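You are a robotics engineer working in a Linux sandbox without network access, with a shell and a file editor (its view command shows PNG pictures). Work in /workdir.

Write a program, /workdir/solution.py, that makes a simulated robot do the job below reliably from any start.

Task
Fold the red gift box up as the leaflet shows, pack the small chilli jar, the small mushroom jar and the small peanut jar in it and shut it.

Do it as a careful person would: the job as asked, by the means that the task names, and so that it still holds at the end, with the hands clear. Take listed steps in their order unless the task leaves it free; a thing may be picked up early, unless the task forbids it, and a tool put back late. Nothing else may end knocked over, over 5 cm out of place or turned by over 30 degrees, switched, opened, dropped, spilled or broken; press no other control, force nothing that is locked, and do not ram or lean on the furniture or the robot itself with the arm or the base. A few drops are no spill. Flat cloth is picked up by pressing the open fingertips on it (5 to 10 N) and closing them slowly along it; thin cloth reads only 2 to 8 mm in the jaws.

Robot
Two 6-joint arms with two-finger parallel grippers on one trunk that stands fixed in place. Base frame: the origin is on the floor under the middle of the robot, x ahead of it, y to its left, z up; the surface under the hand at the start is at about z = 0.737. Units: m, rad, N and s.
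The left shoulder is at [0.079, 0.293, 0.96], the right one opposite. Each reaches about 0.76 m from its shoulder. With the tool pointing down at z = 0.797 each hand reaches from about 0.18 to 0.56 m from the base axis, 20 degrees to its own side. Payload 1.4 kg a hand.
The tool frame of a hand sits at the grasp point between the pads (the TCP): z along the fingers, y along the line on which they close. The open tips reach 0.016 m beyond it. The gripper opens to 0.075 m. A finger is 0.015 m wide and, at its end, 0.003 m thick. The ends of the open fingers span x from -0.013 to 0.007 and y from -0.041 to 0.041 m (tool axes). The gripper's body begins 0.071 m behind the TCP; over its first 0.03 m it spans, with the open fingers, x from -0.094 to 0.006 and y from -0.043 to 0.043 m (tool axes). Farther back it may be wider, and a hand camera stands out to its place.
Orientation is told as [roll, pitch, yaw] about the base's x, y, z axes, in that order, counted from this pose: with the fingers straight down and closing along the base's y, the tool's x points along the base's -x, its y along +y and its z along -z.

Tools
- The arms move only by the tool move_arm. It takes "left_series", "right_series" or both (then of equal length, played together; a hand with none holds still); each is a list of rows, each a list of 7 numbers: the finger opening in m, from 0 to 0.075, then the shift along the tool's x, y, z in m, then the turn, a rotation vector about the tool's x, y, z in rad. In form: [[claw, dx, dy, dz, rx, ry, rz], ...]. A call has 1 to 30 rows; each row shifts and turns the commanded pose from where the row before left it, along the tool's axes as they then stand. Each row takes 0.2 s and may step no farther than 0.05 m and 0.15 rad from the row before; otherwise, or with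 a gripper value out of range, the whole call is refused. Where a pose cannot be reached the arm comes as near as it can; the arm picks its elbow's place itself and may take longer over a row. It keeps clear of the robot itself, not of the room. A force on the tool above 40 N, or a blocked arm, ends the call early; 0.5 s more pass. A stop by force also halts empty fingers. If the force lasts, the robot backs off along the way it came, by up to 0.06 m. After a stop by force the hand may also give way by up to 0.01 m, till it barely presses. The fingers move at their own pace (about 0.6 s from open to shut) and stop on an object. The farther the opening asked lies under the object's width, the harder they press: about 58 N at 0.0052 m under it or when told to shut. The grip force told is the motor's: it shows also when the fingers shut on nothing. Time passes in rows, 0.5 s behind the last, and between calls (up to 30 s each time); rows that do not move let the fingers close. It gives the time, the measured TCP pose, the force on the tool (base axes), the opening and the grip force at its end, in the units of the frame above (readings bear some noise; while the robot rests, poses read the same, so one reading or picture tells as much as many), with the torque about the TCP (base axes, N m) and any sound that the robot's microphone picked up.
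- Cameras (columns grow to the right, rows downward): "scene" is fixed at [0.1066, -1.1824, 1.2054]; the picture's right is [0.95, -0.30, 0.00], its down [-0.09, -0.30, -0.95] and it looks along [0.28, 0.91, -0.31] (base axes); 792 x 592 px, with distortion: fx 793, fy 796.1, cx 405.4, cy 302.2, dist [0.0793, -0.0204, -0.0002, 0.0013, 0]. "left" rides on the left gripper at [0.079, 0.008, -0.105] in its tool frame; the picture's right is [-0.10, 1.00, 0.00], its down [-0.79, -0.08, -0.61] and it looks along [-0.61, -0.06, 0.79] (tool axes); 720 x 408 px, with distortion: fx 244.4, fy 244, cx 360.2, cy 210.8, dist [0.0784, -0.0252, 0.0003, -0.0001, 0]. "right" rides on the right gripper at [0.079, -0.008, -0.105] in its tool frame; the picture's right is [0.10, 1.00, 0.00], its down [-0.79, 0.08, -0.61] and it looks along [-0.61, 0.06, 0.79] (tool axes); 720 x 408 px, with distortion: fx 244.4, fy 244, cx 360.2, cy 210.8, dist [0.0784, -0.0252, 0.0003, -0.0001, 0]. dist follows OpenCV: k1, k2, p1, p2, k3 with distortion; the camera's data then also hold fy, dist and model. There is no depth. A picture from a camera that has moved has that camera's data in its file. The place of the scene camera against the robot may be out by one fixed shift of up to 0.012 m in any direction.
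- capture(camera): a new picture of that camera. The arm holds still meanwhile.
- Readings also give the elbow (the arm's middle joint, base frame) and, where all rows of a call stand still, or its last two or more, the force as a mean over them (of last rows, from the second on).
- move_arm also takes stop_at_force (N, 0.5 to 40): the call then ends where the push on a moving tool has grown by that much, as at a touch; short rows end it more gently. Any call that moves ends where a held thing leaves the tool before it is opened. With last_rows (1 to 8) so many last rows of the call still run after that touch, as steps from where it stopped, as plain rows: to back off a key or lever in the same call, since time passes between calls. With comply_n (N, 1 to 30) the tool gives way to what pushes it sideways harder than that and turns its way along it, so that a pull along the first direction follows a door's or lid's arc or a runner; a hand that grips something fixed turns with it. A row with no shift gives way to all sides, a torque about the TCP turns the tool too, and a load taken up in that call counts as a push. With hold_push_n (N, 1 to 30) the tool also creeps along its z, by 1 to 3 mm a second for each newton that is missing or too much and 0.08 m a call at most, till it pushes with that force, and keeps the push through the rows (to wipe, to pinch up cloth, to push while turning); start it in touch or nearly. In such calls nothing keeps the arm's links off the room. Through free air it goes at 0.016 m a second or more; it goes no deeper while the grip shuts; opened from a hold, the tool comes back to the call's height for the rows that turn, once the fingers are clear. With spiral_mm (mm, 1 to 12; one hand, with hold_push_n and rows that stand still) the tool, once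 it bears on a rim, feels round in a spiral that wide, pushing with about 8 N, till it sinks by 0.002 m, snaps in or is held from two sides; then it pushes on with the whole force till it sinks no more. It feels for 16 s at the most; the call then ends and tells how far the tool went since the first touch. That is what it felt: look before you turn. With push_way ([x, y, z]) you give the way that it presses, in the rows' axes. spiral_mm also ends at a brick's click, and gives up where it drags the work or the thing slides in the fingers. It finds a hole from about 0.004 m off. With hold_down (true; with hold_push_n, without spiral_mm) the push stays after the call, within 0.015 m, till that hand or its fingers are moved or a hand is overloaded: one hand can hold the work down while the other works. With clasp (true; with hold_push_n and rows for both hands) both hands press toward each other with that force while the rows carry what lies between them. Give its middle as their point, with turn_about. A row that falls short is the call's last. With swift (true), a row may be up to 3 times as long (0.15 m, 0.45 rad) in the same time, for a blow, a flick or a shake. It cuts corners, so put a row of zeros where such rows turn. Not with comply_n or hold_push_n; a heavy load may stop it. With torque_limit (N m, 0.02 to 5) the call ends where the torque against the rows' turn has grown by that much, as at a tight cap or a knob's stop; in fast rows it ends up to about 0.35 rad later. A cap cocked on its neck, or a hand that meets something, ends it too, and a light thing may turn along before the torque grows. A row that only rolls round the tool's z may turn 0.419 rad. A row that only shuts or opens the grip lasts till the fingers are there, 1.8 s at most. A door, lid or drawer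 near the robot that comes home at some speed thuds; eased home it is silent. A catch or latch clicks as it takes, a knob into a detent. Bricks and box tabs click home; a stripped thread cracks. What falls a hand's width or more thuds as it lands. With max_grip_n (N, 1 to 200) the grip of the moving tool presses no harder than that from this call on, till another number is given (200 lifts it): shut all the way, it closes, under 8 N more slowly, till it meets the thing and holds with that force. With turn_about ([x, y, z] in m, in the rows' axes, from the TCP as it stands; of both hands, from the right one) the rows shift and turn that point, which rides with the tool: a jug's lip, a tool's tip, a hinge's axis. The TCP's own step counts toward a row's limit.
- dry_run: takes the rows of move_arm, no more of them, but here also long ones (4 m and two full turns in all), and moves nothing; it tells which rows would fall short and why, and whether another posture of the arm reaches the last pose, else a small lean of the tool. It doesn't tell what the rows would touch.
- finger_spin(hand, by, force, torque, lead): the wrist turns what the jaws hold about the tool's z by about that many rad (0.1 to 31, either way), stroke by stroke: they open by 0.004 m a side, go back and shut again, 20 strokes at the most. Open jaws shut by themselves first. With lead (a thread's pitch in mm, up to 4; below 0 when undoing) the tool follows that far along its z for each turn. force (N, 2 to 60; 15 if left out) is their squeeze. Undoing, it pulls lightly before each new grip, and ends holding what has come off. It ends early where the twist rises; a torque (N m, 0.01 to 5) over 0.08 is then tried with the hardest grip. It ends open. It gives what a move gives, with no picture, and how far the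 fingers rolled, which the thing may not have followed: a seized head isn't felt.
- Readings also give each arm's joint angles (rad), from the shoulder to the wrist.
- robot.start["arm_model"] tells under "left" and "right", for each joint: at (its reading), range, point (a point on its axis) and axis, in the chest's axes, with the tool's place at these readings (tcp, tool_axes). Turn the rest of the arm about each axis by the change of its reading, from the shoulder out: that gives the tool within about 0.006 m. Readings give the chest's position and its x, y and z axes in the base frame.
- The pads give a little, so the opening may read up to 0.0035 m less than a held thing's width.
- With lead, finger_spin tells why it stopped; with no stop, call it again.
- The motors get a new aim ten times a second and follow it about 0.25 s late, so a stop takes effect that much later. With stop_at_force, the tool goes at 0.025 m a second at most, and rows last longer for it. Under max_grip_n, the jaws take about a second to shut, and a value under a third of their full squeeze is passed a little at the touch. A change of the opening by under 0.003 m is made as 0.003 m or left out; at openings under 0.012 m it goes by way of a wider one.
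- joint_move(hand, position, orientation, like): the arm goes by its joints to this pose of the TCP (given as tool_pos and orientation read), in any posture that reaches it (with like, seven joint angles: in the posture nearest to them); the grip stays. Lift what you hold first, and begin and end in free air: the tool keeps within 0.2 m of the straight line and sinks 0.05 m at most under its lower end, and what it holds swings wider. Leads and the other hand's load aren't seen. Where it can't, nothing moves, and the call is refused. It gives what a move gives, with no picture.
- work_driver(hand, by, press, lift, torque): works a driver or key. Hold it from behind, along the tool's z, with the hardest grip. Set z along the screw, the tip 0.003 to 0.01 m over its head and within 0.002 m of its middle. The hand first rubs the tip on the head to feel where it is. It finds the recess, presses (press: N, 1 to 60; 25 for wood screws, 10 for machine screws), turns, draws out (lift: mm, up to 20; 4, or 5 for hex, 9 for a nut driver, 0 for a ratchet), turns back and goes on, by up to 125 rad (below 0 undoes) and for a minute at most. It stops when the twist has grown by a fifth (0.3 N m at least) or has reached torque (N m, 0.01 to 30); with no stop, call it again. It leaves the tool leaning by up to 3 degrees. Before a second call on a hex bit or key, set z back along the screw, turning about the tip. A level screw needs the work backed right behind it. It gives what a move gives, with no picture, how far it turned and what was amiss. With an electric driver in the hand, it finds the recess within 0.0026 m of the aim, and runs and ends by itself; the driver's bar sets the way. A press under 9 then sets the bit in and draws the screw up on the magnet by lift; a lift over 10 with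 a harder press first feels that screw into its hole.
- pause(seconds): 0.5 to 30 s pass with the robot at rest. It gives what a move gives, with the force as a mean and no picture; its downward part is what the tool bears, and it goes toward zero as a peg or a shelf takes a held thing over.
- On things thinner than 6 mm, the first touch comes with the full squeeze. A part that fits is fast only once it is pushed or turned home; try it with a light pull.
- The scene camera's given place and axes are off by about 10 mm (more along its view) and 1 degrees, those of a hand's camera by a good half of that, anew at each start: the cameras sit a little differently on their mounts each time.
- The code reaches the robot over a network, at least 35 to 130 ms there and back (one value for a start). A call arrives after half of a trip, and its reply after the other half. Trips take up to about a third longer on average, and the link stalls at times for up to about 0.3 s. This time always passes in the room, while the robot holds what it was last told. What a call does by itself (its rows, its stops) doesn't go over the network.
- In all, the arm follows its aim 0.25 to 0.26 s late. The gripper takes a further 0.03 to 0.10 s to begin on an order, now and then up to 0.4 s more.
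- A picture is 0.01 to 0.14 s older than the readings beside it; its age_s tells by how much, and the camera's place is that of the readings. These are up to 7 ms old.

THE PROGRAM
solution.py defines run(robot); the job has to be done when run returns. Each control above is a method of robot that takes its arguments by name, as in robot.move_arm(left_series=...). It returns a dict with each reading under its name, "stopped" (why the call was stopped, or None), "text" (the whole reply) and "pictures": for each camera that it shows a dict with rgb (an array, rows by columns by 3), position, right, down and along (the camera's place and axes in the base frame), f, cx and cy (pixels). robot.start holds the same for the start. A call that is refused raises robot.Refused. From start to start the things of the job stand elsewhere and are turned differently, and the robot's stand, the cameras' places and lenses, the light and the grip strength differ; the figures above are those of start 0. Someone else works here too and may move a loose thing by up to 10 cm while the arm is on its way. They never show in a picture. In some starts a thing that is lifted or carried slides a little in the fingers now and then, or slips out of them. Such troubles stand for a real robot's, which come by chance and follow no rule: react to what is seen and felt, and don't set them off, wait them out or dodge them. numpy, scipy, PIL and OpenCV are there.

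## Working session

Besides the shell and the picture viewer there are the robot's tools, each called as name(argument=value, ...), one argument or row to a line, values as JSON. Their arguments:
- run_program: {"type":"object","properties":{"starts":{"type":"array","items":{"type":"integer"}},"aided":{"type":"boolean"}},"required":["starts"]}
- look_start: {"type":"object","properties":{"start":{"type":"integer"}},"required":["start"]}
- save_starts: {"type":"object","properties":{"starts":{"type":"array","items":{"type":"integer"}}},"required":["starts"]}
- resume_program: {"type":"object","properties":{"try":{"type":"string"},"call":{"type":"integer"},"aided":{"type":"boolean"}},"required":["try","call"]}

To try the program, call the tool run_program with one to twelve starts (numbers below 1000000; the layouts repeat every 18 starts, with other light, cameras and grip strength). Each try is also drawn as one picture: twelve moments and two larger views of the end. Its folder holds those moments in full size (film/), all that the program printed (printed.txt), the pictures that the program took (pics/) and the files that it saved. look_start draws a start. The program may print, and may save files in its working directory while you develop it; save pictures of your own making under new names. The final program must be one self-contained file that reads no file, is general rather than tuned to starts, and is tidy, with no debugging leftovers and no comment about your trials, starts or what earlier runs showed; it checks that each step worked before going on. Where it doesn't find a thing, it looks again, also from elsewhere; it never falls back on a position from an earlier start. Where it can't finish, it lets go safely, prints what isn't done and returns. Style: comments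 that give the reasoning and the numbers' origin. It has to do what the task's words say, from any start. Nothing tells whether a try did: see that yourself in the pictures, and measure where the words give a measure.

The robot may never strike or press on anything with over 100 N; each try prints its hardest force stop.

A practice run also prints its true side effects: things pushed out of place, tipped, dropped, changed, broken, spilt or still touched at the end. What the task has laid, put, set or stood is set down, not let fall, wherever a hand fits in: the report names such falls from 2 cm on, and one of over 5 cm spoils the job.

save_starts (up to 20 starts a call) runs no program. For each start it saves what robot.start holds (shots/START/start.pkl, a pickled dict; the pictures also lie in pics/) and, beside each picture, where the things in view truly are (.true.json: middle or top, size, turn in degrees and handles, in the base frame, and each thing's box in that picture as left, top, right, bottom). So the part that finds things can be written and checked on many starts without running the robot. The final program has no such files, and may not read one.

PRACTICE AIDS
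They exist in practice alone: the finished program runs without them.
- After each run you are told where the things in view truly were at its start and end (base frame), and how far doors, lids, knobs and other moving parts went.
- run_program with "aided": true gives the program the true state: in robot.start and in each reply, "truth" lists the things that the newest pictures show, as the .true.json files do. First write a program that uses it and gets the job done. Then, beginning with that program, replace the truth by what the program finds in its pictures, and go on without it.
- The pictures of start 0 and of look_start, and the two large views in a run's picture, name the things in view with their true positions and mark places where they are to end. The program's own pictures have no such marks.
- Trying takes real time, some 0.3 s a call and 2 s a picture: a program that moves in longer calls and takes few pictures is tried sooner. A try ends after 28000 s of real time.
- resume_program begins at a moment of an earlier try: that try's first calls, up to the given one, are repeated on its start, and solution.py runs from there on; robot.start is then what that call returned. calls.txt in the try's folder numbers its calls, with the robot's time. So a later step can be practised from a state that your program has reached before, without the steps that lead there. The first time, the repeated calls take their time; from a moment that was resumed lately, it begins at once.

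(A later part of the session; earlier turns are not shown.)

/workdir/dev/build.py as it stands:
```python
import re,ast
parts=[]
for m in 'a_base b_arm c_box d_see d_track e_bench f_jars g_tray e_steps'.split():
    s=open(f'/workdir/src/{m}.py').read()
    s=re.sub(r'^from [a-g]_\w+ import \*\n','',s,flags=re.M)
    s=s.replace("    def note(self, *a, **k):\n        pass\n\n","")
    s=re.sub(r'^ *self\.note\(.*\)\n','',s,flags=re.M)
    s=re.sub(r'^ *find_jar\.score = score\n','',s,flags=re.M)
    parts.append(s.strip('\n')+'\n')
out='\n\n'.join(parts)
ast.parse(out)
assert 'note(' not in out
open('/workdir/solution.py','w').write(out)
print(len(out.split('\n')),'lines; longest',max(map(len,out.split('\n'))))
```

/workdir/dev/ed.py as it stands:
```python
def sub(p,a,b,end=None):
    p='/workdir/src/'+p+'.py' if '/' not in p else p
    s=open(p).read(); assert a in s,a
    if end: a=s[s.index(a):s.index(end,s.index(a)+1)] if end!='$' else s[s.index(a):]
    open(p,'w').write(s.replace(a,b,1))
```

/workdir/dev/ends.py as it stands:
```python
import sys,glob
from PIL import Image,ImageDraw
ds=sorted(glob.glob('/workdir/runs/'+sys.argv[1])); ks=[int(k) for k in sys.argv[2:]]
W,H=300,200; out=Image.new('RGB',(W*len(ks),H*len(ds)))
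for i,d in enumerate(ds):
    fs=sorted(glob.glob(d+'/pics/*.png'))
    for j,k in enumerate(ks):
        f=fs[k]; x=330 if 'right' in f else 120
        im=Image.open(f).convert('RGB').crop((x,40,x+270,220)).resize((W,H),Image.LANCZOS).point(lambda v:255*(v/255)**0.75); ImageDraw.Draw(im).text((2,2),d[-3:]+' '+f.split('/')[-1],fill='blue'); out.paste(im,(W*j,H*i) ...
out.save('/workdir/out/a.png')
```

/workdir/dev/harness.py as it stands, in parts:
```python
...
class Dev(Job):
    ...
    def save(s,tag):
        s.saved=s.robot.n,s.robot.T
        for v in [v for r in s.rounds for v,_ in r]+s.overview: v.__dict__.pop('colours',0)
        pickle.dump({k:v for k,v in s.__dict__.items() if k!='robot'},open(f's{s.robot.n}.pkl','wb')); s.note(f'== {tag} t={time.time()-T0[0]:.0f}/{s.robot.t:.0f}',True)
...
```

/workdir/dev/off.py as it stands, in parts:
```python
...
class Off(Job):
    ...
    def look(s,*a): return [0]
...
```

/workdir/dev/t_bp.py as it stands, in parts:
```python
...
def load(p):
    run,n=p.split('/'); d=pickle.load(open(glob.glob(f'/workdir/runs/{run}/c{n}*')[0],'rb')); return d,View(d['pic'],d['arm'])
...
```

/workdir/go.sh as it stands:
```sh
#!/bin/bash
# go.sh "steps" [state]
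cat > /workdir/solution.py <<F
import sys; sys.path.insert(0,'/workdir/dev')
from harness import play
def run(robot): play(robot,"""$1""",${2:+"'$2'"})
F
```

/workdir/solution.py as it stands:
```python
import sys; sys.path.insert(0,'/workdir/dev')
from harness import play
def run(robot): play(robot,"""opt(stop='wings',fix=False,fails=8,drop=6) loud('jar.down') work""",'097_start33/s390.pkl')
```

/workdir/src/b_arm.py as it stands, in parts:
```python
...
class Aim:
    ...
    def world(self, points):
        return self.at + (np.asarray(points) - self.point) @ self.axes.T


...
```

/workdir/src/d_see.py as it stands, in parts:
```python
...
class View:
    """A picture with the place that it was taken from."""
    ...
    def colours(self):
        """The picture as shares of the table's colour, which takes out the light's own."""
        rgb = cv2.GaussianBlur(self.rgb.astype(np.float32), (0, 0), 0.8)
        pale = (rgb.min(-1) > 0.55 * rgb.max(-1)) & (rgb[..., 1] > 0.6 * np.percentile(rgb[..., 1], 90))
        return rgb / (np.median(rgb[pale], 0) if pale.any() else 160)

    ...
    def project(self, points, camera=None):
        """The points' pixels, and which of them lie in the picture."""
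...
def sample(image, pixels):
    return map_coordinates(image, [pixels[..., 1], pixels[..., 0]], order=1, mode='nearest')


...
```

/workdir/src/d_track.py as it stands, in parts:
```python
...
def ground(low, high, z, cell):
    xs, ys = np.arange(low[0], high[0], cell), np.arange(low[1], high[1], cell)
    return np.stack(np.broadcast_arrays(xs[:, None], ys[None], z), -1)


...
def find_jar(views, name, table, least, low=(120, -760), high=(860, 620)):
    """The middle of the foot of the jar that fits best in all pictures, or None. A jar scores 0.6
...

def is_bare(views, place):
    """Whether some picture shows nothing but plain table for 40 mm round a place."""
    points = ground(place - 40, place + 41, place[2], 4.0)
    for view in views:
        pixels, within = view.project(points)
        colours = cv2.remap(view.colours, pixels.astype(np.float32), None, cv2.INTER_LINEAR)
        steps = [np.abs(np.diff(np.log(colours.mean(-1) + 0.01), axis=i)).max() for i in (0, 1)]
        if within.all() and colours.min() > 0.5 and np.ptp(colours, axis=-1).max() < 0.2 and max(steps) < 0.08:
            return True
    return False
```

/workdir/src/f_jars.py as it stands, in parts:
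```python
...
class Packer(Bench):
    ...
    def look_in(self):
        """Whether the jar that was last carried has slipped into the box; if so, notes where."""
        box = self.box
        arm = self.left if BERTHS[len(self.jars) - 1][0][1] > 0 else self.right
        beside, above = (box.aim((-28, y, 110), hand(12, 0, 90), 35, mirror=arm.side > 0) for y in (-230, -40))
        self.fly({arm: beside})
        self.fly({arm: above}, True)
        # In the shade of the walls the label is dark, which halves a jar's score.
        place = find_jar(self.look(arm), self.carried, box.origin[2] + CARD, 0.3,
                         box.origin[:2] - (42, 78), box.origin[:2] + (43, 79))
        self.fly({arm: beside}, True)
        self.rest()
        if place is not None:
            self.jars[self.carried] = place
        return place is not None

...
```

```bash
cd /workdir && python3 - <<'E'
import sys,pickle,glob; sys.path[:0]=['src','dev']
from e_steps import *
from PIL import Image
d=pickle.load(open(glob.glob('runs/101_start33/c415*')[0],'rb')); v=View(d['pic'],d['arm']); b=d['box']
p=find_jar([v],'peanut',b.origin[2]+3,-9,b.origin[:2]-(42,78),b.origin[:2]+(43,79)); print(b.own(p),find_jar.score.max())
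px=v.project(b.world([(-4,-61,42)]))[0][0]; print(px, v.colours[int(px[1])-8:int(px[1])+9:8,int(px[0])+18])
m=LID_COLOURS['peanut'](*cv2.split(v.colours)); im=np.hstack([v.rgb[:300,180:540],np.dstack([m[:300,180:540]*255]*3).astype(np.uint8)]); Image.fromarray(im).save('out/a.png')
E
```

```text
[-12.8592363  -67.01785722   3.        ] 0.18403543925474544
[337.66956908 116.52741921] [[0.7918299  0.531399   0.09565381]
 [0.81429315 0.54942364 0.1264798 ]
 [0.92183644 0.7955229  0.66455144]]
```

View /workdir/out/a.png

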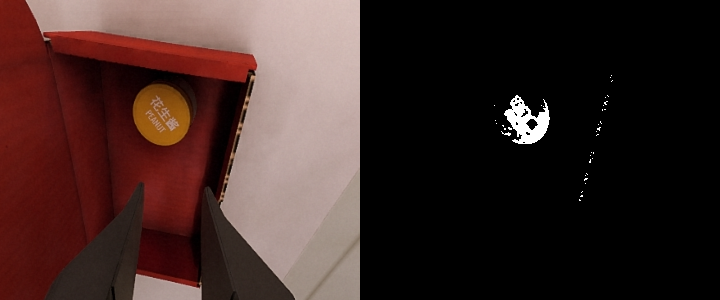

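```bash
cd /workdir && python3 - <<'E'
import sys; sys.path.insert(0,'dev')
from ed import sub
sub('d_track','''def is_bare(''','''def find_in_box(view, box, taken):
    """The foot of a jar that stands in the box, away from the `taken` spots, or None. The red walls
    shade its label and tint its lid, but any lid is a disc with more green in it than the card."""
    spots = ground((-72, -108), (73, 109), CARD + 39, 2.0)
    green = np.log(np.minimum(sample(view.colours[..., 1], view.project(box.world(spots))[0]), 0.4) + 0.05)
    radii = np.linalg.norm(ground((-32, -32), (33, 33), 0, 2.0), axis=-1)
    disc, ring = radii < 22, np.abs(radii - 27) < 3
    score = cv2.filter2D(green, -1, disc / disc.sum() - ring / ring.sum())[16:-16, 16:-16]
    spots = spots[16:-16, 16:-16, :2]
    for spot in taken:
        score[np.linalg.norm(spots - spot, axis=-1) < 35] = 0
    find_jar.score = score
    best = np.unravel_index(score.argmax(), score.shape)
    return box.world((*spots[best], CARD)) if score[best] > 0.5 else None


def is_bare(''')
sub('f_jars','''        # In the shade of the walls''','''        place = find_in_box(*self.look(arm), box, [berth[0] for berth in BERTHS[len(self.jars):]])
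''','        self.fly({arm: beside}, True)')
E
cat > dev/t_in.py <<'E'
import sys,pickle,glob; sys.path[:0]=['src','dev']
from e_steps import *
np.set_printoptions(precision=0,suppress=True)
for f in sorted(sum([glob.glob(f'runs/{r}/c*pack*.pkl') for r in sys.argv[1:]],[])):
    d=pickle.load(open(f,'rb')); a=d['arm']; b=d['box']
    if not a or abs(b.own(a.aim.at)[1])>60 or abs(a.aim.grip-35)>1: continue
    v=View(d['pic'],a); tk=[]; o=[]
    B=d['T']['red gift box']; tb=Box(*(np.array(B['centre'])*1e3),B['yaw']+90)
    tr=[(n[0],tb.own(np.array(d['T'][f'small {n} jar']['centre'])*1e3)[:2]) for n in LID_COLOURS]
    for _ in range(4):
        p=find_in_box(v,b,tk); o.append('%.2f'%find_jar.score.max())
        if p is None: break
        tk.append(b.own(p)[:2]); o.append(tk[-1])
    print(f[5:21],*o,'| true',*[f'{n}{p}' for n,p in tr if abs(p[1])<100])
E
python3 dev/t_in.py 101_start33 094_start19 093_start19 094_start31
```

```text
093_start19/c538 1.56 [  2. -54.] 0.48 | true p[ -1. -57.]
093_start19/c571 1.50 [ -0. -58.] 0.51 [38. 64.] 0.36 | true p[ -1. -58.]
093_start19/c604 1.52 [  0. -56.] 0.53 [36. 68.] 0.36 | true p[  0. -58.]
094_start19/c463 1.69 [  0. -58.] 0.55 [32. 76.] 0.38 | true p[  2. -59.]
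094_start19/c484 1.31 [ 32. -28.] 0.54 [30. 72.] 0.38 | true p[ 32. -29.]
094_start19/c545 1.48 [ 22. -44.] 0.96 [-36.  12.] 0.70 [20. 50.] 0.29 | true c[21. 46.] m[-35.  10.] p[ 24. -48.]
094_start19/c580 1.44 [ 24. -46.] 0.90 [-36.  12.] 0.67 [20. 48.] 0.33 | true c[21. 46.] m[-35.  10.] p[ 24. -48.]
094_start19/c615 1.48 [ 22. -46.] 0.93 [-38.  10.] 0.67 [18. 48.] 0.32 | true c[21. 46.] m[-35.  10.] p[ 24. -48.]
094_start31/c499 0.68 [ 14. -22.] 0.35 | true p[ 23. -46.]
101_start33/c415 1.41 [ -6. -62.] 0.44 | true p[ -4. -61.]
101_start33/c451 1.39 [ -6. -62.] 0.44 | true p[ -4. -61.]
101_start33/c487 1.40 [ -4. -62.] 0.44 | true p[ -4. -61.]
```

```bash
cd /workdir && cp src/d_track.py /tmp/dt.py; for v in "0.08, 0.3" "0.12, 0.3" "0.16, 0.35"; do sed "s/np.log(np.minimum(sample(\(.*\)), 0.4) + 0.05)/np.log(np.clip(sample(\1), $v))/; s/score\[best\] > 0.5/score[best] > 0.35/" /tmp/dt.py > src/d_track.py; echo $v; python3 dev/t_in.py 101_start33 094_start19 | cut -c13-85 | sed -n '1p;3p;6p'; done
```

```text
0.08, 0.3
c463 1.28 [  0. -58.] 0.33 | true p[  2. -59.]
c545 1.13 [ 22. -44.] 0.88 [-36.  12.] 0.46 [20. 50.] 0.23 | true c[21. 4
c415 1.16 [ -6. -62.] 0.38 [30. 72.] 0.29 | true p[ -4. -61.]
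0.12, 0.3
c463 0.91 [  0. -58.] 0.16 | true p[  2. -59.]
c545 0.81 [ 22. -44.] 0.60 [-36.  12.] 0.25 | true c[21. 46.] m[-35.  10.
c415 0.88 [ -6. -62.] 0.23 | true p[ -4. -61.]
0.16, 0.35
c463 0.78 [  0. -58.] 0.04 | true p[  2. -59.]
c545 0.72 [ 22. -44.] 0.45 [-36.  12.] 0.15 | true c[21. 46.] m[-35.  10.
c415 0.77 [ -6. -62.] 0.11 | true p[ -4. -61.]
```

```bash
cd /workdir && for v in "(1,0,0)|0.5, 1.1" "(1,0,0)|0.4, 1.1" "(1,1,0)|0.6, 1.3"; do w=${v%|*}; c=${v#*|}; sed "s/np.log(np.minimum(sample(view.colours\[..., 1\]\(.*\)), 0.4) + 0.05)/np.log(np.clip(sample(view.colours @ $w\1), $c))/; s/score\[best\] > 0.5/score[best] > 0.2/" /tmp/dt.py > src/d_track.py; echo $v; python3 dev/t_in.py 101_start33 094_start19 | cut -c13-85 | sed -n '1p;3p;6p'; done
```

```text
(1,0,0)|0.5, 1.1
c463 0.30 [  0. -58.] 0.10 | true p[  2. -59.]
c545 0.32 [ 22. -44.] 0.10 | true c[21. 46.] m[-35.  10.] p[ 24. -48.]
c415 0.47 [ -6. -60.] 0.09 | true p[ -4. -61.]
(1,0,0)|0.4, 1.1
c463 0.49 [  0. -58.] 0.17 | true p[  2. -59.]
c545 0.51 [ 22. -44.] 0.18 | true c[21. 46.] m[-35.  10.] p[ 24. -48.]
c415 0.66 [ -6. -60.] 0.15 | true p[ -4. -61.]
(1,1,0)|0.6, 1.3
c463 0.67 [  0. -58.] 0.10 | true p[  2. -59.]
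c545 0.66 [ 22. -44.] 0.15 | true c[21. 46.] m[-35.  10.] p[ 24. -48.]
c415 0.73 [ -6. -60.] 0.12 | true p[ -4. -61.]
```

```bash
cd /workdir && sed "s/score\[best\] > 0.5/score[best] > 0.58/" /tmp/dt.py > src/d_track.py && python3 - <<'E'
import sys; sys.path.insert(0,'dev')
from ed import sub
sub('d_track','''is a disc with more green in it than the card."""''','''is a disc with more green in it than the card:
    it scores from 0.65 (chilli) to 1.7 (peanut), the bare floor up to 0.55."""''')
sub('f_jars','''        if place is not None:
            self.jars[self.carried] = place
        return place is not None
''','''        if place is None or np.linalg.norm(place - self.doubted) < 5:  # the hand found none there
            self.doubted = np.zeros(3)
            return False
        self.jars[self.carried] = self.doubted = place
        return True
''')
E
./go.sh "opt(stop='wings',fix=False,fails=8,drop=6) loud('jar.down') work" 097_start33/s390.pkl
```

```text
(no output)
```

resume_program(
  try="097_start33",
  call=390,
  aided=true,
)

```text
start 33: the program ran to its end; ended at 764 s after 153 calls; force stops 0; side effects: gift mushroom was dropped, not set down; gift peanut was dropped, not set down; small mushroom jar was let fall 7 cm into its place; small peanut jar was let fall 6 cm into its place; picture: runs/102_start33/film.png
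truly, at the start (base frame, m): red gift box middle [0.342, -0.05, 0.736], turned -100.0 degrees; small chilli jar middle [0.638, 0.101, 0.754], turned 133.0 degrees; red gift box inside top [0.346, -0.051, 0.738], turned -100.0 degrees; small mushroom jar middle [0.505, 0.313, 0.754], turned -118.0 degrees; small peanut jar middle [0.442, -0.389, 0.754], turned 121.0 degrees; red gift box left front ear middle [0.272, 0.091, 0.736], turned to -0.0 degrees (shut 90.0, open 0.0); red gift box left wall top middle [0.371, 0.119, 0.736], turned to 0.0 degrees (shut 90.0, open 0.0); red gift box left outer wall middle [0.365, 0.084, 0.736], turned to 0.0 degrees (shut 90.0, open 0.0); red gift box left inner wall middle [0.377, 0.154, 0.736], turned to 0.0 degrees (shut 90.0, open 0.0); red gift box right outer wall middle [0.318, -0.184, 0.736], turned to 0.0 degrees (shut 90.0, open 0.0); red gift box left back ear middle [0.455, 0.06, 0.736], turned to 0.0 degrees (shut 90.0, open 0.0); red gift box right front ear middle [0.229, -0.16, 0.736], turned to -0.0 degrees (shut 90.0, open 0.0); red gift box right wall top middle [0.312, -0.219, 0.736], turned to 0.0 degrees (shut 90.0, open 0.0); red gift box front wall middle [0.249, -0.034, 0.736], turned to 0.0 degrees (shut 90.0, open 0.0); red gift box right back ear middle [0.411, -0.192, 0.736], turned to 0.0 degrees (shut 90.0, open 0.0); red gift box right inner wall middle [0.306, -0.254, 0.736], turned to 0.0 degrees (shut 90.0, open 0.0)
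truly, at the end (base frame, m): red gift box middle [0.401, 0.001, 0.736], turned -91.0 degrees; small chilli jar middle [0.382, 0.0, 0.761], turned 0.0 degrees; red gift box inside top [0.405, 0.001, 0.738], turned -91.0 degrees; small mushroom jar middle [0.416, 0.047, 0.761], turned -23.0 degrees; small peanut jar middle [0.408, -0.053, 0.757], turned 139.0 degrees; red gift box left lid wing middle [0.46, 0.117, 0.862], turned to 0.0 degrees (shut 90.0, open 0.0); red gift box right lid wing middle [0.456, -0.116, 0.862], turned to 1.2 degrees (shut 90.0, open 0.0); red gift box left wall top middle [0.402, 0.101, 0.801], turned to 90.7 degrees (shut 90.0, open 0.0); red gift box right wall top middle [0.4, -0.099, 0.801], turned to 91.3 degrees (shut 90.0, open 0.0); red gift box left outer wall middle [0.402, 0.105, 0.769], turned to 89.6 degrees (shut 90.0, open 0.0); red gift box right outer wall middle [0.4, -0.102, 0.769], turned to 89.6 degrees (shut 90.0, open 0.0); red gift box left inner wall middle [0.402, 0.098, 0.769], turned to 88.7 degrees (shut 90.0, open 0.0); red gift box right inner wall middle [0.4, -0.095, 0.769], turned to 88.1 degrees (shut 90.0, open 0.0); red gift box tuck flap middle [0.451, 0.001, 0.95], turned to -0.0 degrees (shut 90.0, open 0.0); red gift box lid middle [0.458, 0.001, 0.861], turned to 5.0 degrees (shut 90.0, open 0.0); red gift box front wall middle [0.339, 0.002, 0.769], turned to 89.3 degrees (shut 90.0, open 0.0)
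truly, parts that move: red gift box left front ear turns from 90 (shut) to 0 (open) degrees: -0 at the start, -0 to 89.5 on the way, 89.5 at the end; red gift box left wall top turns from 90 (shut) to 0 (open) degrees: 0 at the start, 0 to 90.8 on the way, 90.7 at the end; red gift box left outer wall turns from 90 (shut) to 0 (open) degrees: 0 at the start, 0 to 89.6 on the way, 89.6 at the end; red gift box left inner wall turns from 90 (shut) to 0 (open) degrees: 0 at the start, 0 to 88.7 on the way, 88.7 at the end; red gift box right outer wall turns from 90 (shut) to 0 (open) degrees: 0 at the start, 0 to 89.6 on the way, 89.6 at the end; red gift box left back ear turns from 90 (shut) to 0 (open) degrees: 0 at the start, 0 to 89.5 on the way, 89.5 at the end; red gift box right front ear turns from 90 (shut) to 0 (open) degrees: -0 at the start, -0 to 89.5 on the way, 89.5 at the end; red gift box right wall top turns from 90 (shut) to 0 (open) degrees: 0 at the start, 0 to 91.5 on the way, 91.3 at the end
Could not pack the jars: the hand has no jar. Trying again.
401 fail the hand has no jar pack:153 stow:41 stow:157 set_down:104 Le(-1,-0,-1)F(0,1,1) Re(-0,0,-2)F(-0,-0,1)
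427 jar down Re(-0,0,-0)F(1,0,-4) box(14,-7,0,4,0)
Could not pack the jars: the hand has no jar. Trying again.
444 fail the hand has no jar pack:153 stow:41 stow:157 set_down:104 Le(0,-2,-2)F(-0,0,0) Re(-1,-0,-1)F(0,-0,0)
470 jar down Le(-0,-1,1)F(1,-0,-5) box(13,10,0,-6,0)
Could not pack the jars: the hand has no jar. Trying again.
488 fail the hand has no jar pack:153 stow:41 stow:157 set_down:104 Le(0,-0,-0)F(-0,0,1) Re(-1,-0,0)F(0,-0,0)
Could not pack the jars: the hand has no jar. Trying again.
511 fail the hand has no jar pack:144 retake:188 stow:41 stow:157 Le(-1,-0,-2)F(0,0,1) Re(-3,-10,-7)F(-0,-0,-5) box(-24,-3,0,0,0)
537 jar down Re(1,-0,0)F(-0,0,-2)
stopped before bend the wings 543 250
```

```bash
cd /workdir && python3 dev/build.py && python3 -c "import solution" && ! grep -n "\.score\b" solution.py; cp solution.py old/solution_103.py
```

```text
1977 lines; longest 119
```

run_program(
  starts=[306,310,314,318,320,321],
)

```text
start 306: the program ran to its end; ended at 782 s after 539 calls; force stops 0; side effects: none; picture: runs/103_start306/film.png
truly, at the start (base frame, m): red gift box middle [0.347, -0.039, 0.739], turned -64.0 degrees; small chilli jar middle [0.377, 0.213, 0.757], turned 164.0 degrees; red gift box inside top [0.35, -0.037, 0.74], turned -64.0 degrees; small mushroom jar middle [0.298, 0.327, 0.757], turned -100.0 degrees; small peanut jar middle [0.558, -0.413, 0.757], turned -172.0 degrees; red gift box left outer wall middle [0.288, 0.084, 0.739], turned to 0.0 degrees (shut 90.0, open 0.0); red gift box left wall top middle [0.272, 0.116, 0.739], turned to 0.0 degrees (shut 90.0, open 0.0); red gift box front wall middle [0.262, -0.079, 0.739], turned to 0.0 degrees (shut 90.0, open 0.0); red gift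 box left back ear middle [0.375, 0.116, 0.739], turned to 0.0 degrees (shut 90.0, open 0.0); red gift box left inner wall middle [0.257, 0.148, 0.739], turned to 0.0 degrees (shut 90.0, open 0.0); red gift box right front ear middle [0.318, -0.194, 0.739], turned to -0.0 degrees (shut 90.0, open 0.0); red gift box right outer wall middle [0.405, -0.161, 0.739], turned to 0.0 degrees (shut 90.0, open 0.0); red gift box left front ear middle [0.208, 0.036, 0.739], turned to -0.0 degrees (shut 90.0, open 0.0); red gift box right wall top middle [0.421, -0.193, 0.739], turned to 0.0 degrees (shut 90.0, open 0.0); red gift box back wall middle [0.431, 0.002, 0.739], turned to -0.0 degrees (shut 90.0, open 0.0); red gift box left lid wing middle [0.465, 0.147, 0.739], turned to 0.0 degrees (shut 90.0, open 0.0)
truly, at the end (base frame, m): red gift box left wall top middle [0.391, 0.102, 0.804], turned to 91.8 degrees (shut 90.0, open 0.0); red gift box right wall top middle [0.395, -0.098, 0.804], turned to 91.6 degrees (shut 90.0, open 0.0); red gift box left outer wall middle [0.391, 0.105, 0.771], turned to 89.6 degrees (shut 90.0, open 0.0); red gift box right outer wall middle [0.395, -0.102, 0.771], turned to 89.6 degrees (shut 90.0, open 0.0); red gift box left lid wing middle [0.391, 0.094, 0.777], turned to 89.5 degrees (shut 90.0, open 0.0); red gift box left inner wall middle [0.391, 0.098, 0.771], turned to 87.6 degrees (shut 90.0, open 0.0); red gift box right lid wing middle [0.395, -0.09, 0.777], turned to 90.3 degrees (shut 90.0, open 0.0); red gift box right inner wall middle [0.395, -0.095, 0.771], turned to 87.8 degrees (shut 90.0, open 0.0); red gift box lid middle [0.393, 0.002, 0.801], turned to 91.0 degrees (shut 90.0, open 0.0); red gift box front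 wall middle [0.331, 0.001, 0.771], turned to 89.2 degrees (shut 90.0, open 0.0); red gift box back wall middle [0.454, 0.003, 0.771], turned to 91.2 degrees (shut 90.0, open 0.0)
truly, parts that move: red gift box left outer wall turns from 90 (shut) to 0 (open) degrees: 0 at the start, -4.2 to 90.4 on the way, 89.6 at the end; red gift box left wall top turns from 90 (shut) to 0 (open) degrees: 0 at the start, -0.3 to 99.1 on the way, 91.8 at the end; red gift box front wall turns from 90 (shut) to 0 (open) degrees: 0 at the start, 0 to 137.3 on the way, 89.2 at the end; red gift box left back ear turns from 90 (shut) to 0 (open) degrees: 0 at the start, 0 to 172 on the way, 89.6 at the end; red gift box left inner wall turns from 90 (shut) to 0 (open) degrees: 0 at the start, 0 to 106.5 on the way, 87.6 at the end; red gift box right front ear turns from 90 (shut) to 0 (open) degrees: -0 at the start, -3 to 171.9 on the way, 89.5 at the end; red gift box right outer wall turns from 90 (shut) to 0 (open) degrees: 0 at the start, -5.7 to 90.4 on the way, 89.6 at the end; red gift box left front ear turns from 90 (shut) to 0 (open) degrees: -0 at the start, -3.6 to 172 on the way, 89.5 at the end
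The box is folded, packed and shut.

start 310: the program ran to its end; ended at 822 s after 573 calls; force stops 0; side effects: none; picture: runs/103_start310/film.png
truly, at the start (base frame, m): red gift box middle [0.351, -0.11, 0.746], turned -91.0 degrees; small chilli jar middle [0.439, 0.181, 0.764], turned 177.0 degrees; red gift box inside top [0.355, -0.11, 0.747], turned -91.0 degrees; small mushroom jar middle [0.505, 0.307, 0.764], turned 148.0 degrees; small peanut jar middle [0.408, -0.575, 0.764], turned -37.0 degrees; red gift box right outer wall middle [0.348, -0.246, 0.746], turned to 0.0 degrees (shut 90.0, open 0.0); red gift box right wall top middle [0.347, -0.282, 0.746], turned to 0.0 degrees (shut 90.0, open 0.0); red gift box right front ear middle [0.255, -0.236, 0.746], turned to -0.0 degrees (shut 90.0, open 0.0); red gift box right inner wall middle [0.346, -0.317, 0.746], turned to 0.0 degrees (shut 90.0, open 0.0); red gift box right back ear middle [0.441, -0.239, 0.746], turned to 0.0 degrees (shut 90.0, open 0.0); red gift box front wall middle [0.257, -0.108, 0.746], turned to 0.0 degrees (shut 90.0, open 0.0); red gift box back wall middle [0.445, -0.112, 0.746], turned to -0.0 degrees (shut 90.0, open 0.0); red gift box right lid wing middle [0.536, -0.23, 0.746], turned to 0.0 degrees (shut 90.0, open 0.0); red gift box lid middle [0.537, -0.114, 0.746], turned to -0.0 degrees (shut 90.0, open 0.0); red gift box left outer wall middle [0.353, 0.026, 0.746], turned to 0.0 degrees (shut 90.0, open 0.0); red gift box left front ear middle [0.261, 0.019, 0.746], turned to -0.0 degrees (shut 90.0, open 0.0)
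truly, at the end (base frame, m): red gift box left wall top middle [0.387, 0.101, 0.811], turned to 90.6 degrees (shut 90.0, open 0.0); red gift box right wall top middle [0.399, -0.099, 0.811], turned to 90.9 degrees (shut 90.0, open 0.0); red gift box left outer wall middle [0.387, 0.105, 0.778], turned to 89.6 degrees (shut 90.0, open 0.0); red gift box left lid wing middle [0.388, 0.093, 0.784], turned to 90.2 degrees (shut 90.0, open 0.0); red gift box left inner wall middle [0.387, 0.097, 0.779], turned to 88.8 degrees (shut 90.0, open 0.0); red gift box right outer wall middle [0.399, -0.102, 0.778], turned to 89.6 degrees (shut 90.0, open 0.0); red gift box right lid wing middle [0.398, -0.09, 0.784], turned to 90.9 degrees (shut 90.0, open 0.0); red gift box right inner wall middle [0.398, -0.095, 0.778], turned to 88.4 degrees (shut 90.0, open 0.0); red gift box lid middle [0.393, 0.001, 0.808], turned to 91.0 degrees (shut 90.0, open 0.0); red gift box front wall middle [0.331, -0.002, 0.778], turned to 89.2 degrees (shut 90.0, open 0.0); red gift box tuck flap middle [0.334, -0.002, 0.777], turned to 88.6 degrees (shut 90.0, open 0.0); red gift box back wall middle [0.454, 0.005, 0.778], turned to 91.2 degrees (shut 90.0, open 0.0)
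truly, parts that move: red gift box right outer wall turns from 90 (shut) to 0 (open) degrees: 0 at the start, -5.1 to 90.4 on the way, 89.6 at the end; red gift box right wall top turns from 90 (shut) to 0 (open) degrees: 0 at the start, -0.2 to 98.9 on the way, 90.9 at the end; red gift box right front ear turns from 90 (shut) to 0 (open) degrees: -0 at the start, -3.5 to 172 on the way, 89.5 at the end; red gift box right inner wall turns from 90 (shut) to 0 (open) degrees: 0 at the start, 0 to 109.6 on the way, 88.4 at the end; red gift box right back ear turns from 90 (shut) to 0 (open) degrees: 0 at the start, 0 to 172 on the way, 89.5 at the end; red gift box front wall turns from 90 (shut) to 0 (open) degrees: 0 at the start, 0 to 137.5 on the way, 89.2 at the end; red gift box back wall turns from 90 (shut) to 0 (open) degrees: -0 at the start, -0.2 to 91.2 on the way, 91.2 at the end; red gift box right lid wing turns from 90 (shut) to 0 (open) degrees: 0 at the start, -2.7 to 172 on the way, 90.9 at the end
The box is folded, packed and shut.

start 314: the program ran to its end; ended at 875 s after 575 calls; force stops 0; side effects: none; picture: runs/103_start314/film.png
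truly, at the start (base frame, m): red gift box middle [0.38, -0.03, 0.75], turned -75.0 degrees; small chilli jar middle [0.253, 0.26, 0.768], turned 31.0 degrees; red gift box inside top [0.383, -0.029, 0.752], turned -75.0 degrees; small mushroom jar middle [0.506, 0.216, 0.768], turned -145.0 degrees; small peanut jar middle [0.384, -0.439, 0.768], turned 117.0 degrees; red gift box left inner wall middle [0.328, 0.17, 0.75], turned to 0.0 degrees (shut 90.0, open 0.0); red gift box left wall top middle [0.336, 0.136, 0.75], turned to 0.0 degrees (shut 90.0, open 0.0); red gift box right front ear middle [0.322, -0.177, 0.75], turned to -0.0 degrees (shut 90.0, open 0.0); red gift box left outer wall middle [0.345, 0.101, 0.75], turned to 0.0 degrees (shut 90.0, open 0.0); red gift box front wall middle [0.289, -0.054, 0.75], turned to 0.0 degrees (shut 90.0, open 0.0); red gift box left back ear middle [0.437, 0.116, 0.75], turned to 0.0 degrees (shut 90.0, open 0.0); red gift box right outer wall middle [0.414, -0.162, 0.75], turned to 0.0 degrees (shut 90.0, open 0.0); red gift box right wall top middle [0.423, -0.197, 0.75], turned to 0.0 degrees (shut 90.0, open 0.0); red gift box left front ear middle [0.258, 0.07, 0.75], turned to -0.0 degrees (shut 90.0, open 0.0); red gift box right inner wall middle [0.432, -0.231, 0.75], turned to 0.0 degrees (shut 90.0, open 0.0); red gift box left lid wing middle [0.532, 0.129, 0.75], turned to 0.0 degrees (shut 90.0, open 0.0)
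truly, at the end (base frame, m): red gift box right wall top middle [0.397, -0.114, 0.815], turned to 91.0 degrees (shut 90.0, open 0.0); red gift box left wall top middle [0.381, 0.086, 0.815], turned to 90.7 degrees (shut 90.0, open 0.0); red gift box right outer wall middle [0.398, -0.118, 0.783], turned to 89.6 degrees (shut 90.0, open 0.0); red gift box right lid wing middle [0.397, -0.106, 0.789], turned to 90.7 degrees (shut 90.0, open 0.0); red gift box right inner wall middle [0.397, -0.11, 0.783], turned to 88.3 degrees (shut 90.0, open 0.0); red gift box left outer wall middle [0.38, 0.089, 0.783], turned to 89.6 degrees (shut 90.0, open 0.0); red gift box left lid wing middle [0.382, 0.077, 0.789], turned to 90.5 degrees (shut 90.0, open 0.0); red gift box left inner wall middle [0.381, 0.082, 0.783], turned to 88.7 degrees (shut 90.0, open 0.0); red gift box lid middle [0.389, -0.014, 0.813], turned to 91.1 degrees (shut 90.0, open 0.0); red gift box front wall middle [0.327, -0.02, 0.782], turned to 89.2 degrees (shut 90.0, open 0.0); red gift box tuck flap middle [0.33, -0.019, 0.781], turned to 88.6 degrees (shut 90.0, open 0.0); red gift box back wall middle [0.45, -0.009, 0.783], turned to 91.2 degrees (shut 90.0, open 0.0)
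truly, parts that move: red gift box left inner wall turns from 90 (shut) to 0 (open) degrees: 0 at the start, 0 to 111.3 on the way, 88.7 at the end; red gift box left wall top turns from 90 (shut) to 0 (open) degrees: 0 at the start, -0.3 to 99 on the way, 90.7 at the end; red gift box right front ear turns from 90 (shut) to 0 (open) degrees: -0 at the start, -3.2 to 171.9 on the way, 89.5 at the end; red gift box left outer wall turns from 90 (shut) to 0 (open) degrees: 0 at the start, -2.4 to 90.4 on the way, 89.6 at the end; red gift box front wall turns from 90 (shut) to 0 (open) degrees: 0 at the start, 0 to 137.5 on the way, 89.2 at the end; red gift box left back ear turns from 90 (shut) to 0 (open) degrees: 0 at the start, 0 to 172 on the way, 89.6 at the end; red gift box right outer wall turns from 90 (shut) to 0 (open) degrees: 0 at the start, -5.6 to 90.5 on the way, 89.6 at the end; red gift box right wall top turns from 90 (shut) to 0 (open) degrees: 0 at the start, -0.2 to 98.6 on the way, 91 at the end
Could not move the jars aside: the mushroom jar is no longer where it was. Trying again.
The box is folded, packed and shut.

start 318: the program ran to its end; ended at 832 s after 559 calls; force stops 0; side effects: none; picture: runs/103_start318/film.png
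truly, at the start (base frame, m): red gift box middle [0.41, 0.004, 0.737], turned -94.0 degrees; small chilli jar middle [0.498, 0.3, 0.755], turned -107.0 degrees; red gift box inside top [0.413, 0.004, 0.738], turned -94.0 degrees; small mushroom jar middle [0.661, 0.23, 0.755], turned -100.0 degrees; small peanut jar middle [0.446, -0.357, 0.755], turned 10.0 degrees; red gift box right front ear middle [0.309, -0.117, 0.737], turned to -0.0 degrees (shut 90.0, open 0.0); red gift box left inner wall middle [0.423, 0.211, 0.737], turned to 0.0 degrees (shut 90.0, open 0.0); red gift box left wall top middle [0.42, 0.175, 0.737], turned to 0.0 degrees (shut 90.0, open 0.0); red gift box left front ear middle [0.325, 0.137, 0.737], turned to -0.0 degrees (shut 90.0, open 0.0); red gift box left outer wall middle [0.418, 0.14, 0.737], turned to 0.0 degrees (shut 90.0, open 0.0); red gift box right outer wall middle [0.401, -0.132, 0.737], turned to 0.0 degrees (shut 90.0, open 0.0); red gift box front wall middle [0.316, 0.01, 0.737], turned to 0.0 degrees (shut 90.0, open 0.0); red gift box right wall top middle [0.399, -0.168, 0.737], turned to 0.0 degrees (shut 90.0, open 0.0); red gift box right inner wall middle [0.396, -0.203, 0.737], turned to 0.0 degrees (shut 90.0, open 0.0); red gift box left back ear middle [0.51, 0.125, 0.737], turned to 0.0 degrees (shut 90.0, open 0.0); red gift box right back ear middle [0.494, -0.129, 0.737], turned to 0.0 degrees (shut 90.0, open 0.0)
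truly, at the end (base frame, m): red gift box right wall top middle [0.41, -0.104, 0.802], turned to 91.0 degrees (shut 90.0, open 0.0); red gift box left wall top middle [0.388, 0.095, 0.802], turned to 90.1 degrees (shut 90.0, open 0.0); red gift box right outer wall middle [0.411, -0.108, 0.77], turned to 89.6 degrees (shut 90.0, open 0.0); red gift box right lid wing middle [0.41, -0.095, 0.775], turned to 92.1 degrees (shut 90.0, open 0.0); red gift box left outer wall middle [0.388, 0.098, 0.77], turned to 89.6 degrees (shut 90.0, open 0.0); red gift box right inner wall middle [0.41, -0.101, 0.77], turned to 88.4 degrees (shut 90.0, open 0.0); red gift box left lid wing middle [0.389, 0.086, 0.775], turned to 90.6 degrees (shut 90.0, open 0.0); red gift box left inner wall middle [0.388, 0.091, 0.77], turned to 89.2 degrees (shut 90.0, open 0.0); red gift box lid middle [0.399, -0.005, 0.8], turned to 91.0 degrees (shut 90.0, open 0.0); red gift box front wall middle [0.338, -0.012, 0.769], turned to 89.2 degrees (shut 90.0, open 0.0); red gift box tuck flap middle [0.341, -0.011, 0.768], turned to 88.6 degrees (shut 90.0, open 0.0); red gift box back wall middle [0.46, 0.002, 0.77], turned to 91.2 degrees (shut 90.0, open 0.0)
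truly, parts that move: red gift box right front ear turns from 90 (shut) to 0 (open) degrees: -0 at the start, -3.3 to 172 on the way, 89.5 at the end; red gift box left inner wall turns from 90 (shut) to 0 (open) degrees: 0 at the start, 0 to 107.2 on the way, 89.2 at the end; red gift box left wall top turns from 90 (shut) to 0 (open) degrees: 0 at the start, -0.3 to 99.2 on the way, 90.1 at the end; red gift box left front ear turns from 90 (shut) to 0 (open) degrees: -0 at the start, -4 to 172 on the way, 89.5 at the end; red gift box left outer wall turns from 90 (shut) to 0 (open) degrees: 0 at the start, -3.1 to 90.4 on the way, 89.6 at the end; red gift box right outer wall turns from 90 (shut) to 0 (open) degrees: 0 at the start, -6.7 to 90.4 on the way, 89.6 at the end; red gift box front wall turns from 90 (shut) to 0 (open) degrees: 0 at the start, 0 to 137.3 on the way, 89.2 at the end; red gift box right wall top turns from 90 (shut) to 0 (open) degrees: 0 at the start, -0.2 to 95.7 on the way, 91 at the end
Could not move the jars aside: the peanut jar is no longer where it was. Trying again.
The box is folded, packed and shut.

start 320: the program ran to its end; ended at 860 s after 572 calls; force stops 0; side effects: none; picture: runs/103_start320/film.png
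truly, at the start (base frame, m): red gift box middle [0.323, 0.039, 0.747], turned -59.0 degrees; small chilli jar middle [0.47, 0.423, 0.765], turned -172.0 degrees; red gift box inside top [0.327, 0.041, 0.748], turned -59.0 degrees; small mushroom jar middle [0.333, 0.272, 0.765], turned -170.0 degrees; small peanut jar middle [0.478, -0.259, 0.765], turned 165.0 degrees; red gift box right front ear middle [0.309, -0.118, 0.747], turned to -0.0 degrees (shut 90.0, open 0.0); red gift box left back ear middle [0.337, 0.196, 0.747], turned to 0.0 degrees (shut 90.0, open 0.0); red gift box right outer wall middle [0.393, -0.078, 0.747], turned to 0.0 degrees (shut 90.0, open 0.0); red gift box right wall top middle [0.411, -0.109, 0.747], turned to 0.0 degrees (shut 90.0, open 0.0); red gift box left lid wing middle [0.424, 0.234, 0.747], turned to 0.0 degrees (shut 90.0, open 0.0); red gift box front wall middle [0.243, -0.009, 0.747], turned to 0.0 degrees (shut 90.0, open 0.0); red gift box right inner wall middle [0.429, -0.139, 0.747], turned to 0.0 degrees (shut 90.0, open 0.0); red gift box left wall top middle [0.235, 0.186, 0.747], turned to 0.0 degrees (shut 90.0, open 0.0); red gift box left inner wall middle [0.217, 0.217, 0.747], turned to 0.0 degrees (shut 90.0, open 0.0); red gift box left outer wall middle [0.253, 0.156, 0.747], turned to 0.0 degrees (shut 90.0, open 0.0); red gift box right back ear middle [0.468, -0.023, 0.747], turned to 0.0 degrees (shut 90.0, open 0.0)
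truly, at the end (base frame, m): red gift box right wall top middle [0.408, -0.106, 0.812], turned to 90.9 degrees (shut 90.0, open 0.0); red gift box left wall top middle [0.385, 0.093, 0.812], turned to 89.8 degrees (shut 90.0, open 0.0); red gift box right outer wall middle [0.408, -0.11, 0.78], turned to 89.6 degrees (shut 90.0, open 0.0); red gift box left outer wall middle [0.384, 0.096, 0.78], turned to 89.6 degrees (shut 90.0, open 0.0); red gift box right lid wing middle [0.407, -0.098, 0.785], turned to 90.5 degrees (shut 90.0, open 0.0); red gift box right inner wall middle [0.407, -0.103, 0.78], turned to 88.5 degrees (shut 90.0, open 0.0); red gift box left lid wing middle [0.386, 0.084, 0.785], turned to 90.8 degrees (shut 90.0, open 0.0); red gift box left inner wall middle [0.385, 0.089, 0.78], turned to 89.6 degrees (shut 90.0, open 0.0); red gift box lid middle [0.397, -0.007, 0.81], turned to 91.1 degrees (shut 90.0, open 0.0); red gift box front wall middle [0.335, -0.014, 0.779], turned to 89.2 degrees (shut 90.0, open 0.0); red gift box tuck flap middle [0.338, -0.014, 0.778], turned to 88.6 degrees (shut 90.0, open 0.0); red gift box back wall middle [0.457, 0.0, 0.78], turned to 91.2 degrees (shut 90.0, open 0.0)
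truly, parts that move: red gift box right front ear turns from 90 (shut) to 0 (open) degrees: -0 at the start, -3 to 170.5 on the way, 89.5 at the end; red gift box left back ear turns from 90 (shut) to 0 (open) degrees: 0 at the start, 0 to 172 on the way, 89.6 at the end; red gift box right outer wall turns from 90 (shut) to 0 (open) degrees: 0 at the start, -6.1 to 90.4 on the way, 89.6 at the end; red gift box right wall top turns from 90 (shut) to 0 (open) degrees: 0 at the start, -0.2 to 99.1 on the way, 90.9 at the end; red gift box left lid wing turns from 90 (shut) to 0 (open) degrees: 0 at the start, 0 to 172 on the way, 90.8 at the end; red gift box front wall turns from 90 (shut) to 0 (open) degrees: 0 at the start, 0 to 137.2 on the way, 89.2 at the end; red gift box right inner wall turns from 90 (shut) to 0 (open) degrees: 0 at the start, 0 to 109.4 on the way, 88.5 at the end; red gift box left wall top turns from 90 (shut) to 0 (open) degrees: 0 at the start, -0.3 to 99.1 on the way, 89.8 at the end
Could not move the jars aside: the mushroom jar is no longer where it was. Trying again.
The box is folded, packed and shut.

start 321: the program ran to its end; ended at 869 s after 580 calls; force stops 0; side effects: none; picture: runs/103_start321/film.png
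truly, at the start (base frame, m): red gift box middle [0.342, -0.05, 0.736], turned -100.0 degrees; small chilli jar middle [0.638, 0.101, 0.754], turned 133.0 degrees; red gift box inside top [0.346, -0.051, 0.738], turned -100.0 degrees; small mushroom jar middle [0.505, 0.313, 0.754], turned -118.0 degrees; small peanut jar middle [0.442, -0.389, 0.754], turned 121.0 degrees; red gift box right back ear middle [0.411, -0.192, 0.736], turned to 0.0 degrees (shut 90.0, open 0.0); red gift box right outer wall middle [0.318, -0.184, 0.736], turned to 0.0 degrees (shut 90.0, open 0.0); red gift box right wall top middle [0.312, -0.219, 0.736], turned to 0.0 degrees (shut 90.0, open 0.0); red gift box right inner wall middle [0.306, -0.254, 0.736], turned to 0.0 degrees (shut 90.0, open 0.0); red gift box right lid wing middle [0.506, -0.197, 0.736], turned to 0.0 degrees (shut 90.0, open 0.0); red gift box back wall middle [0.435, -0.066, 0.736], turned to -0.0 degrees (shut 90.0, open 0.0); red gift box right front ear middle [0.229, -0.16, 0.736], turned to -0.0 degrees (shut 90.0, open 0.0); red gift box lid middle [0.526, -0.082, 0.736], turned to -0.0 degrees (shut 90.0, open 0.0); red gift box left front ear middle [0.272, 0.091, 0.736], turned to -0.0 degrees (shut 90.0, open 0.0); red gift box front wall middle [0.249, -0.034, 0.736], turned to 0.0 degrees (shut 90.0, open 0.0); red gift box left outer wall middle [0.365, 0.084, 0.736], turned to 0.0 degrees (shut 90.0, open 0.0)
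truly, at the end (base frame, m): red gift box middle [0.424, -0.01, 0.736], turned -90.0 degrees; red gift box right wall top middle [0.424, -0.11, 0.801], turned to 91.1 degrees (shut 90.0, open 0.0); red gift box left wall top middle [0.423, 0.09, 0.801], turned to 90.9 degrees (shut 90.0, open 0.0); red gift box right outer wall middle [0.424, -0.113, 0.769], turned to 89.6 degrees (shut 90.0, open 0.0); red gift box right lid wing middle [0.424, -0.102, 0.775], turned to 90.5 degrees (shut 90.0, open 0.0); red gift box right inner wall middle [0.424, -0.106, 0.769], turned to 88.2 degrees (shut 90.0, open 0.0); red gift box left outer wall middle [0.423, 0.094, 0.769], turned to 89.6 degrees (shut 90.0, open 0.0); red gift box left lid wing middle [0.424, 0.082, 0.775], turned to 90.4 degrees (shut 90.0, open 0.0); red gift box left inner wall middle [0.423, 0.086, 0.769], turned to 88.5 degrees (shut 90.0, open 0.0); red gift box lid middle [0.424, -0.01, 0.799], turned to 91.0 degrees (shut 90.0, open 0.0); red gift box front wall middle [0.362, -0.01, 0.769], turned to 89.2 degrees (shut 90.0, open 0.0); red gift box back wall middle [0.484, -0.01, 0.769], turned to 91.2 degrees (shut 90.0, open 0.0)
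truly, parts that move: red gift box right back ear turns from 90 (shut) to 0 (open) degrees: 0 at the start, 0 to 172 on the way, 89.6 at the end; red gift box right outer wall turns from 90 (shut) to 0 (open) degrees: 0 at the start, -4.8 to 90.4 on the way, 89.6 at the end; red gift box right wall top turns from 90 (shut) to 0 (open) degrees: 0 at the start, -0.1 to 99.5 on the way, 91.1 at the end; red gift box right inner wall turns from 90 (shut) to 0 (open) degrees: 0 at the start, 0 to 106.7 on the way, 88.2 at the end; red gift box right lid wing turns from 90 (shut) to 0 (open) degrees: 0 at the start, -2.9 to 172 on the way, 90.5 at the end; red gift box back wall turns from 90 (shut) to 0 (open) degrees: -0 at the start, -0 to 91.2 on the way, 91.2 at the end; red gift box right front ear turns from 90 (shut) to 0 (open) degrees: -0 at the start, -3.1 to 171.6 on the way, 89.5 at the end; red gift box lid turns from 90 (shut) to 0 (open) degrees: -0 at the start, -17.8 to 91.1 on the way, 91 at the end
Could not pack the jars: a move ended early: stopped in row 1 (right hand): the held thing left the tool; the commanded pose is now the measured one. Trying again.
The box is folded, packed and shut.
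```

```bash
cd /workdir && cmp solution.py old/solution_103.py && echo same && python3 dev/ends.py '103_*' -16 -15 -2 -1
```

```text
same
```

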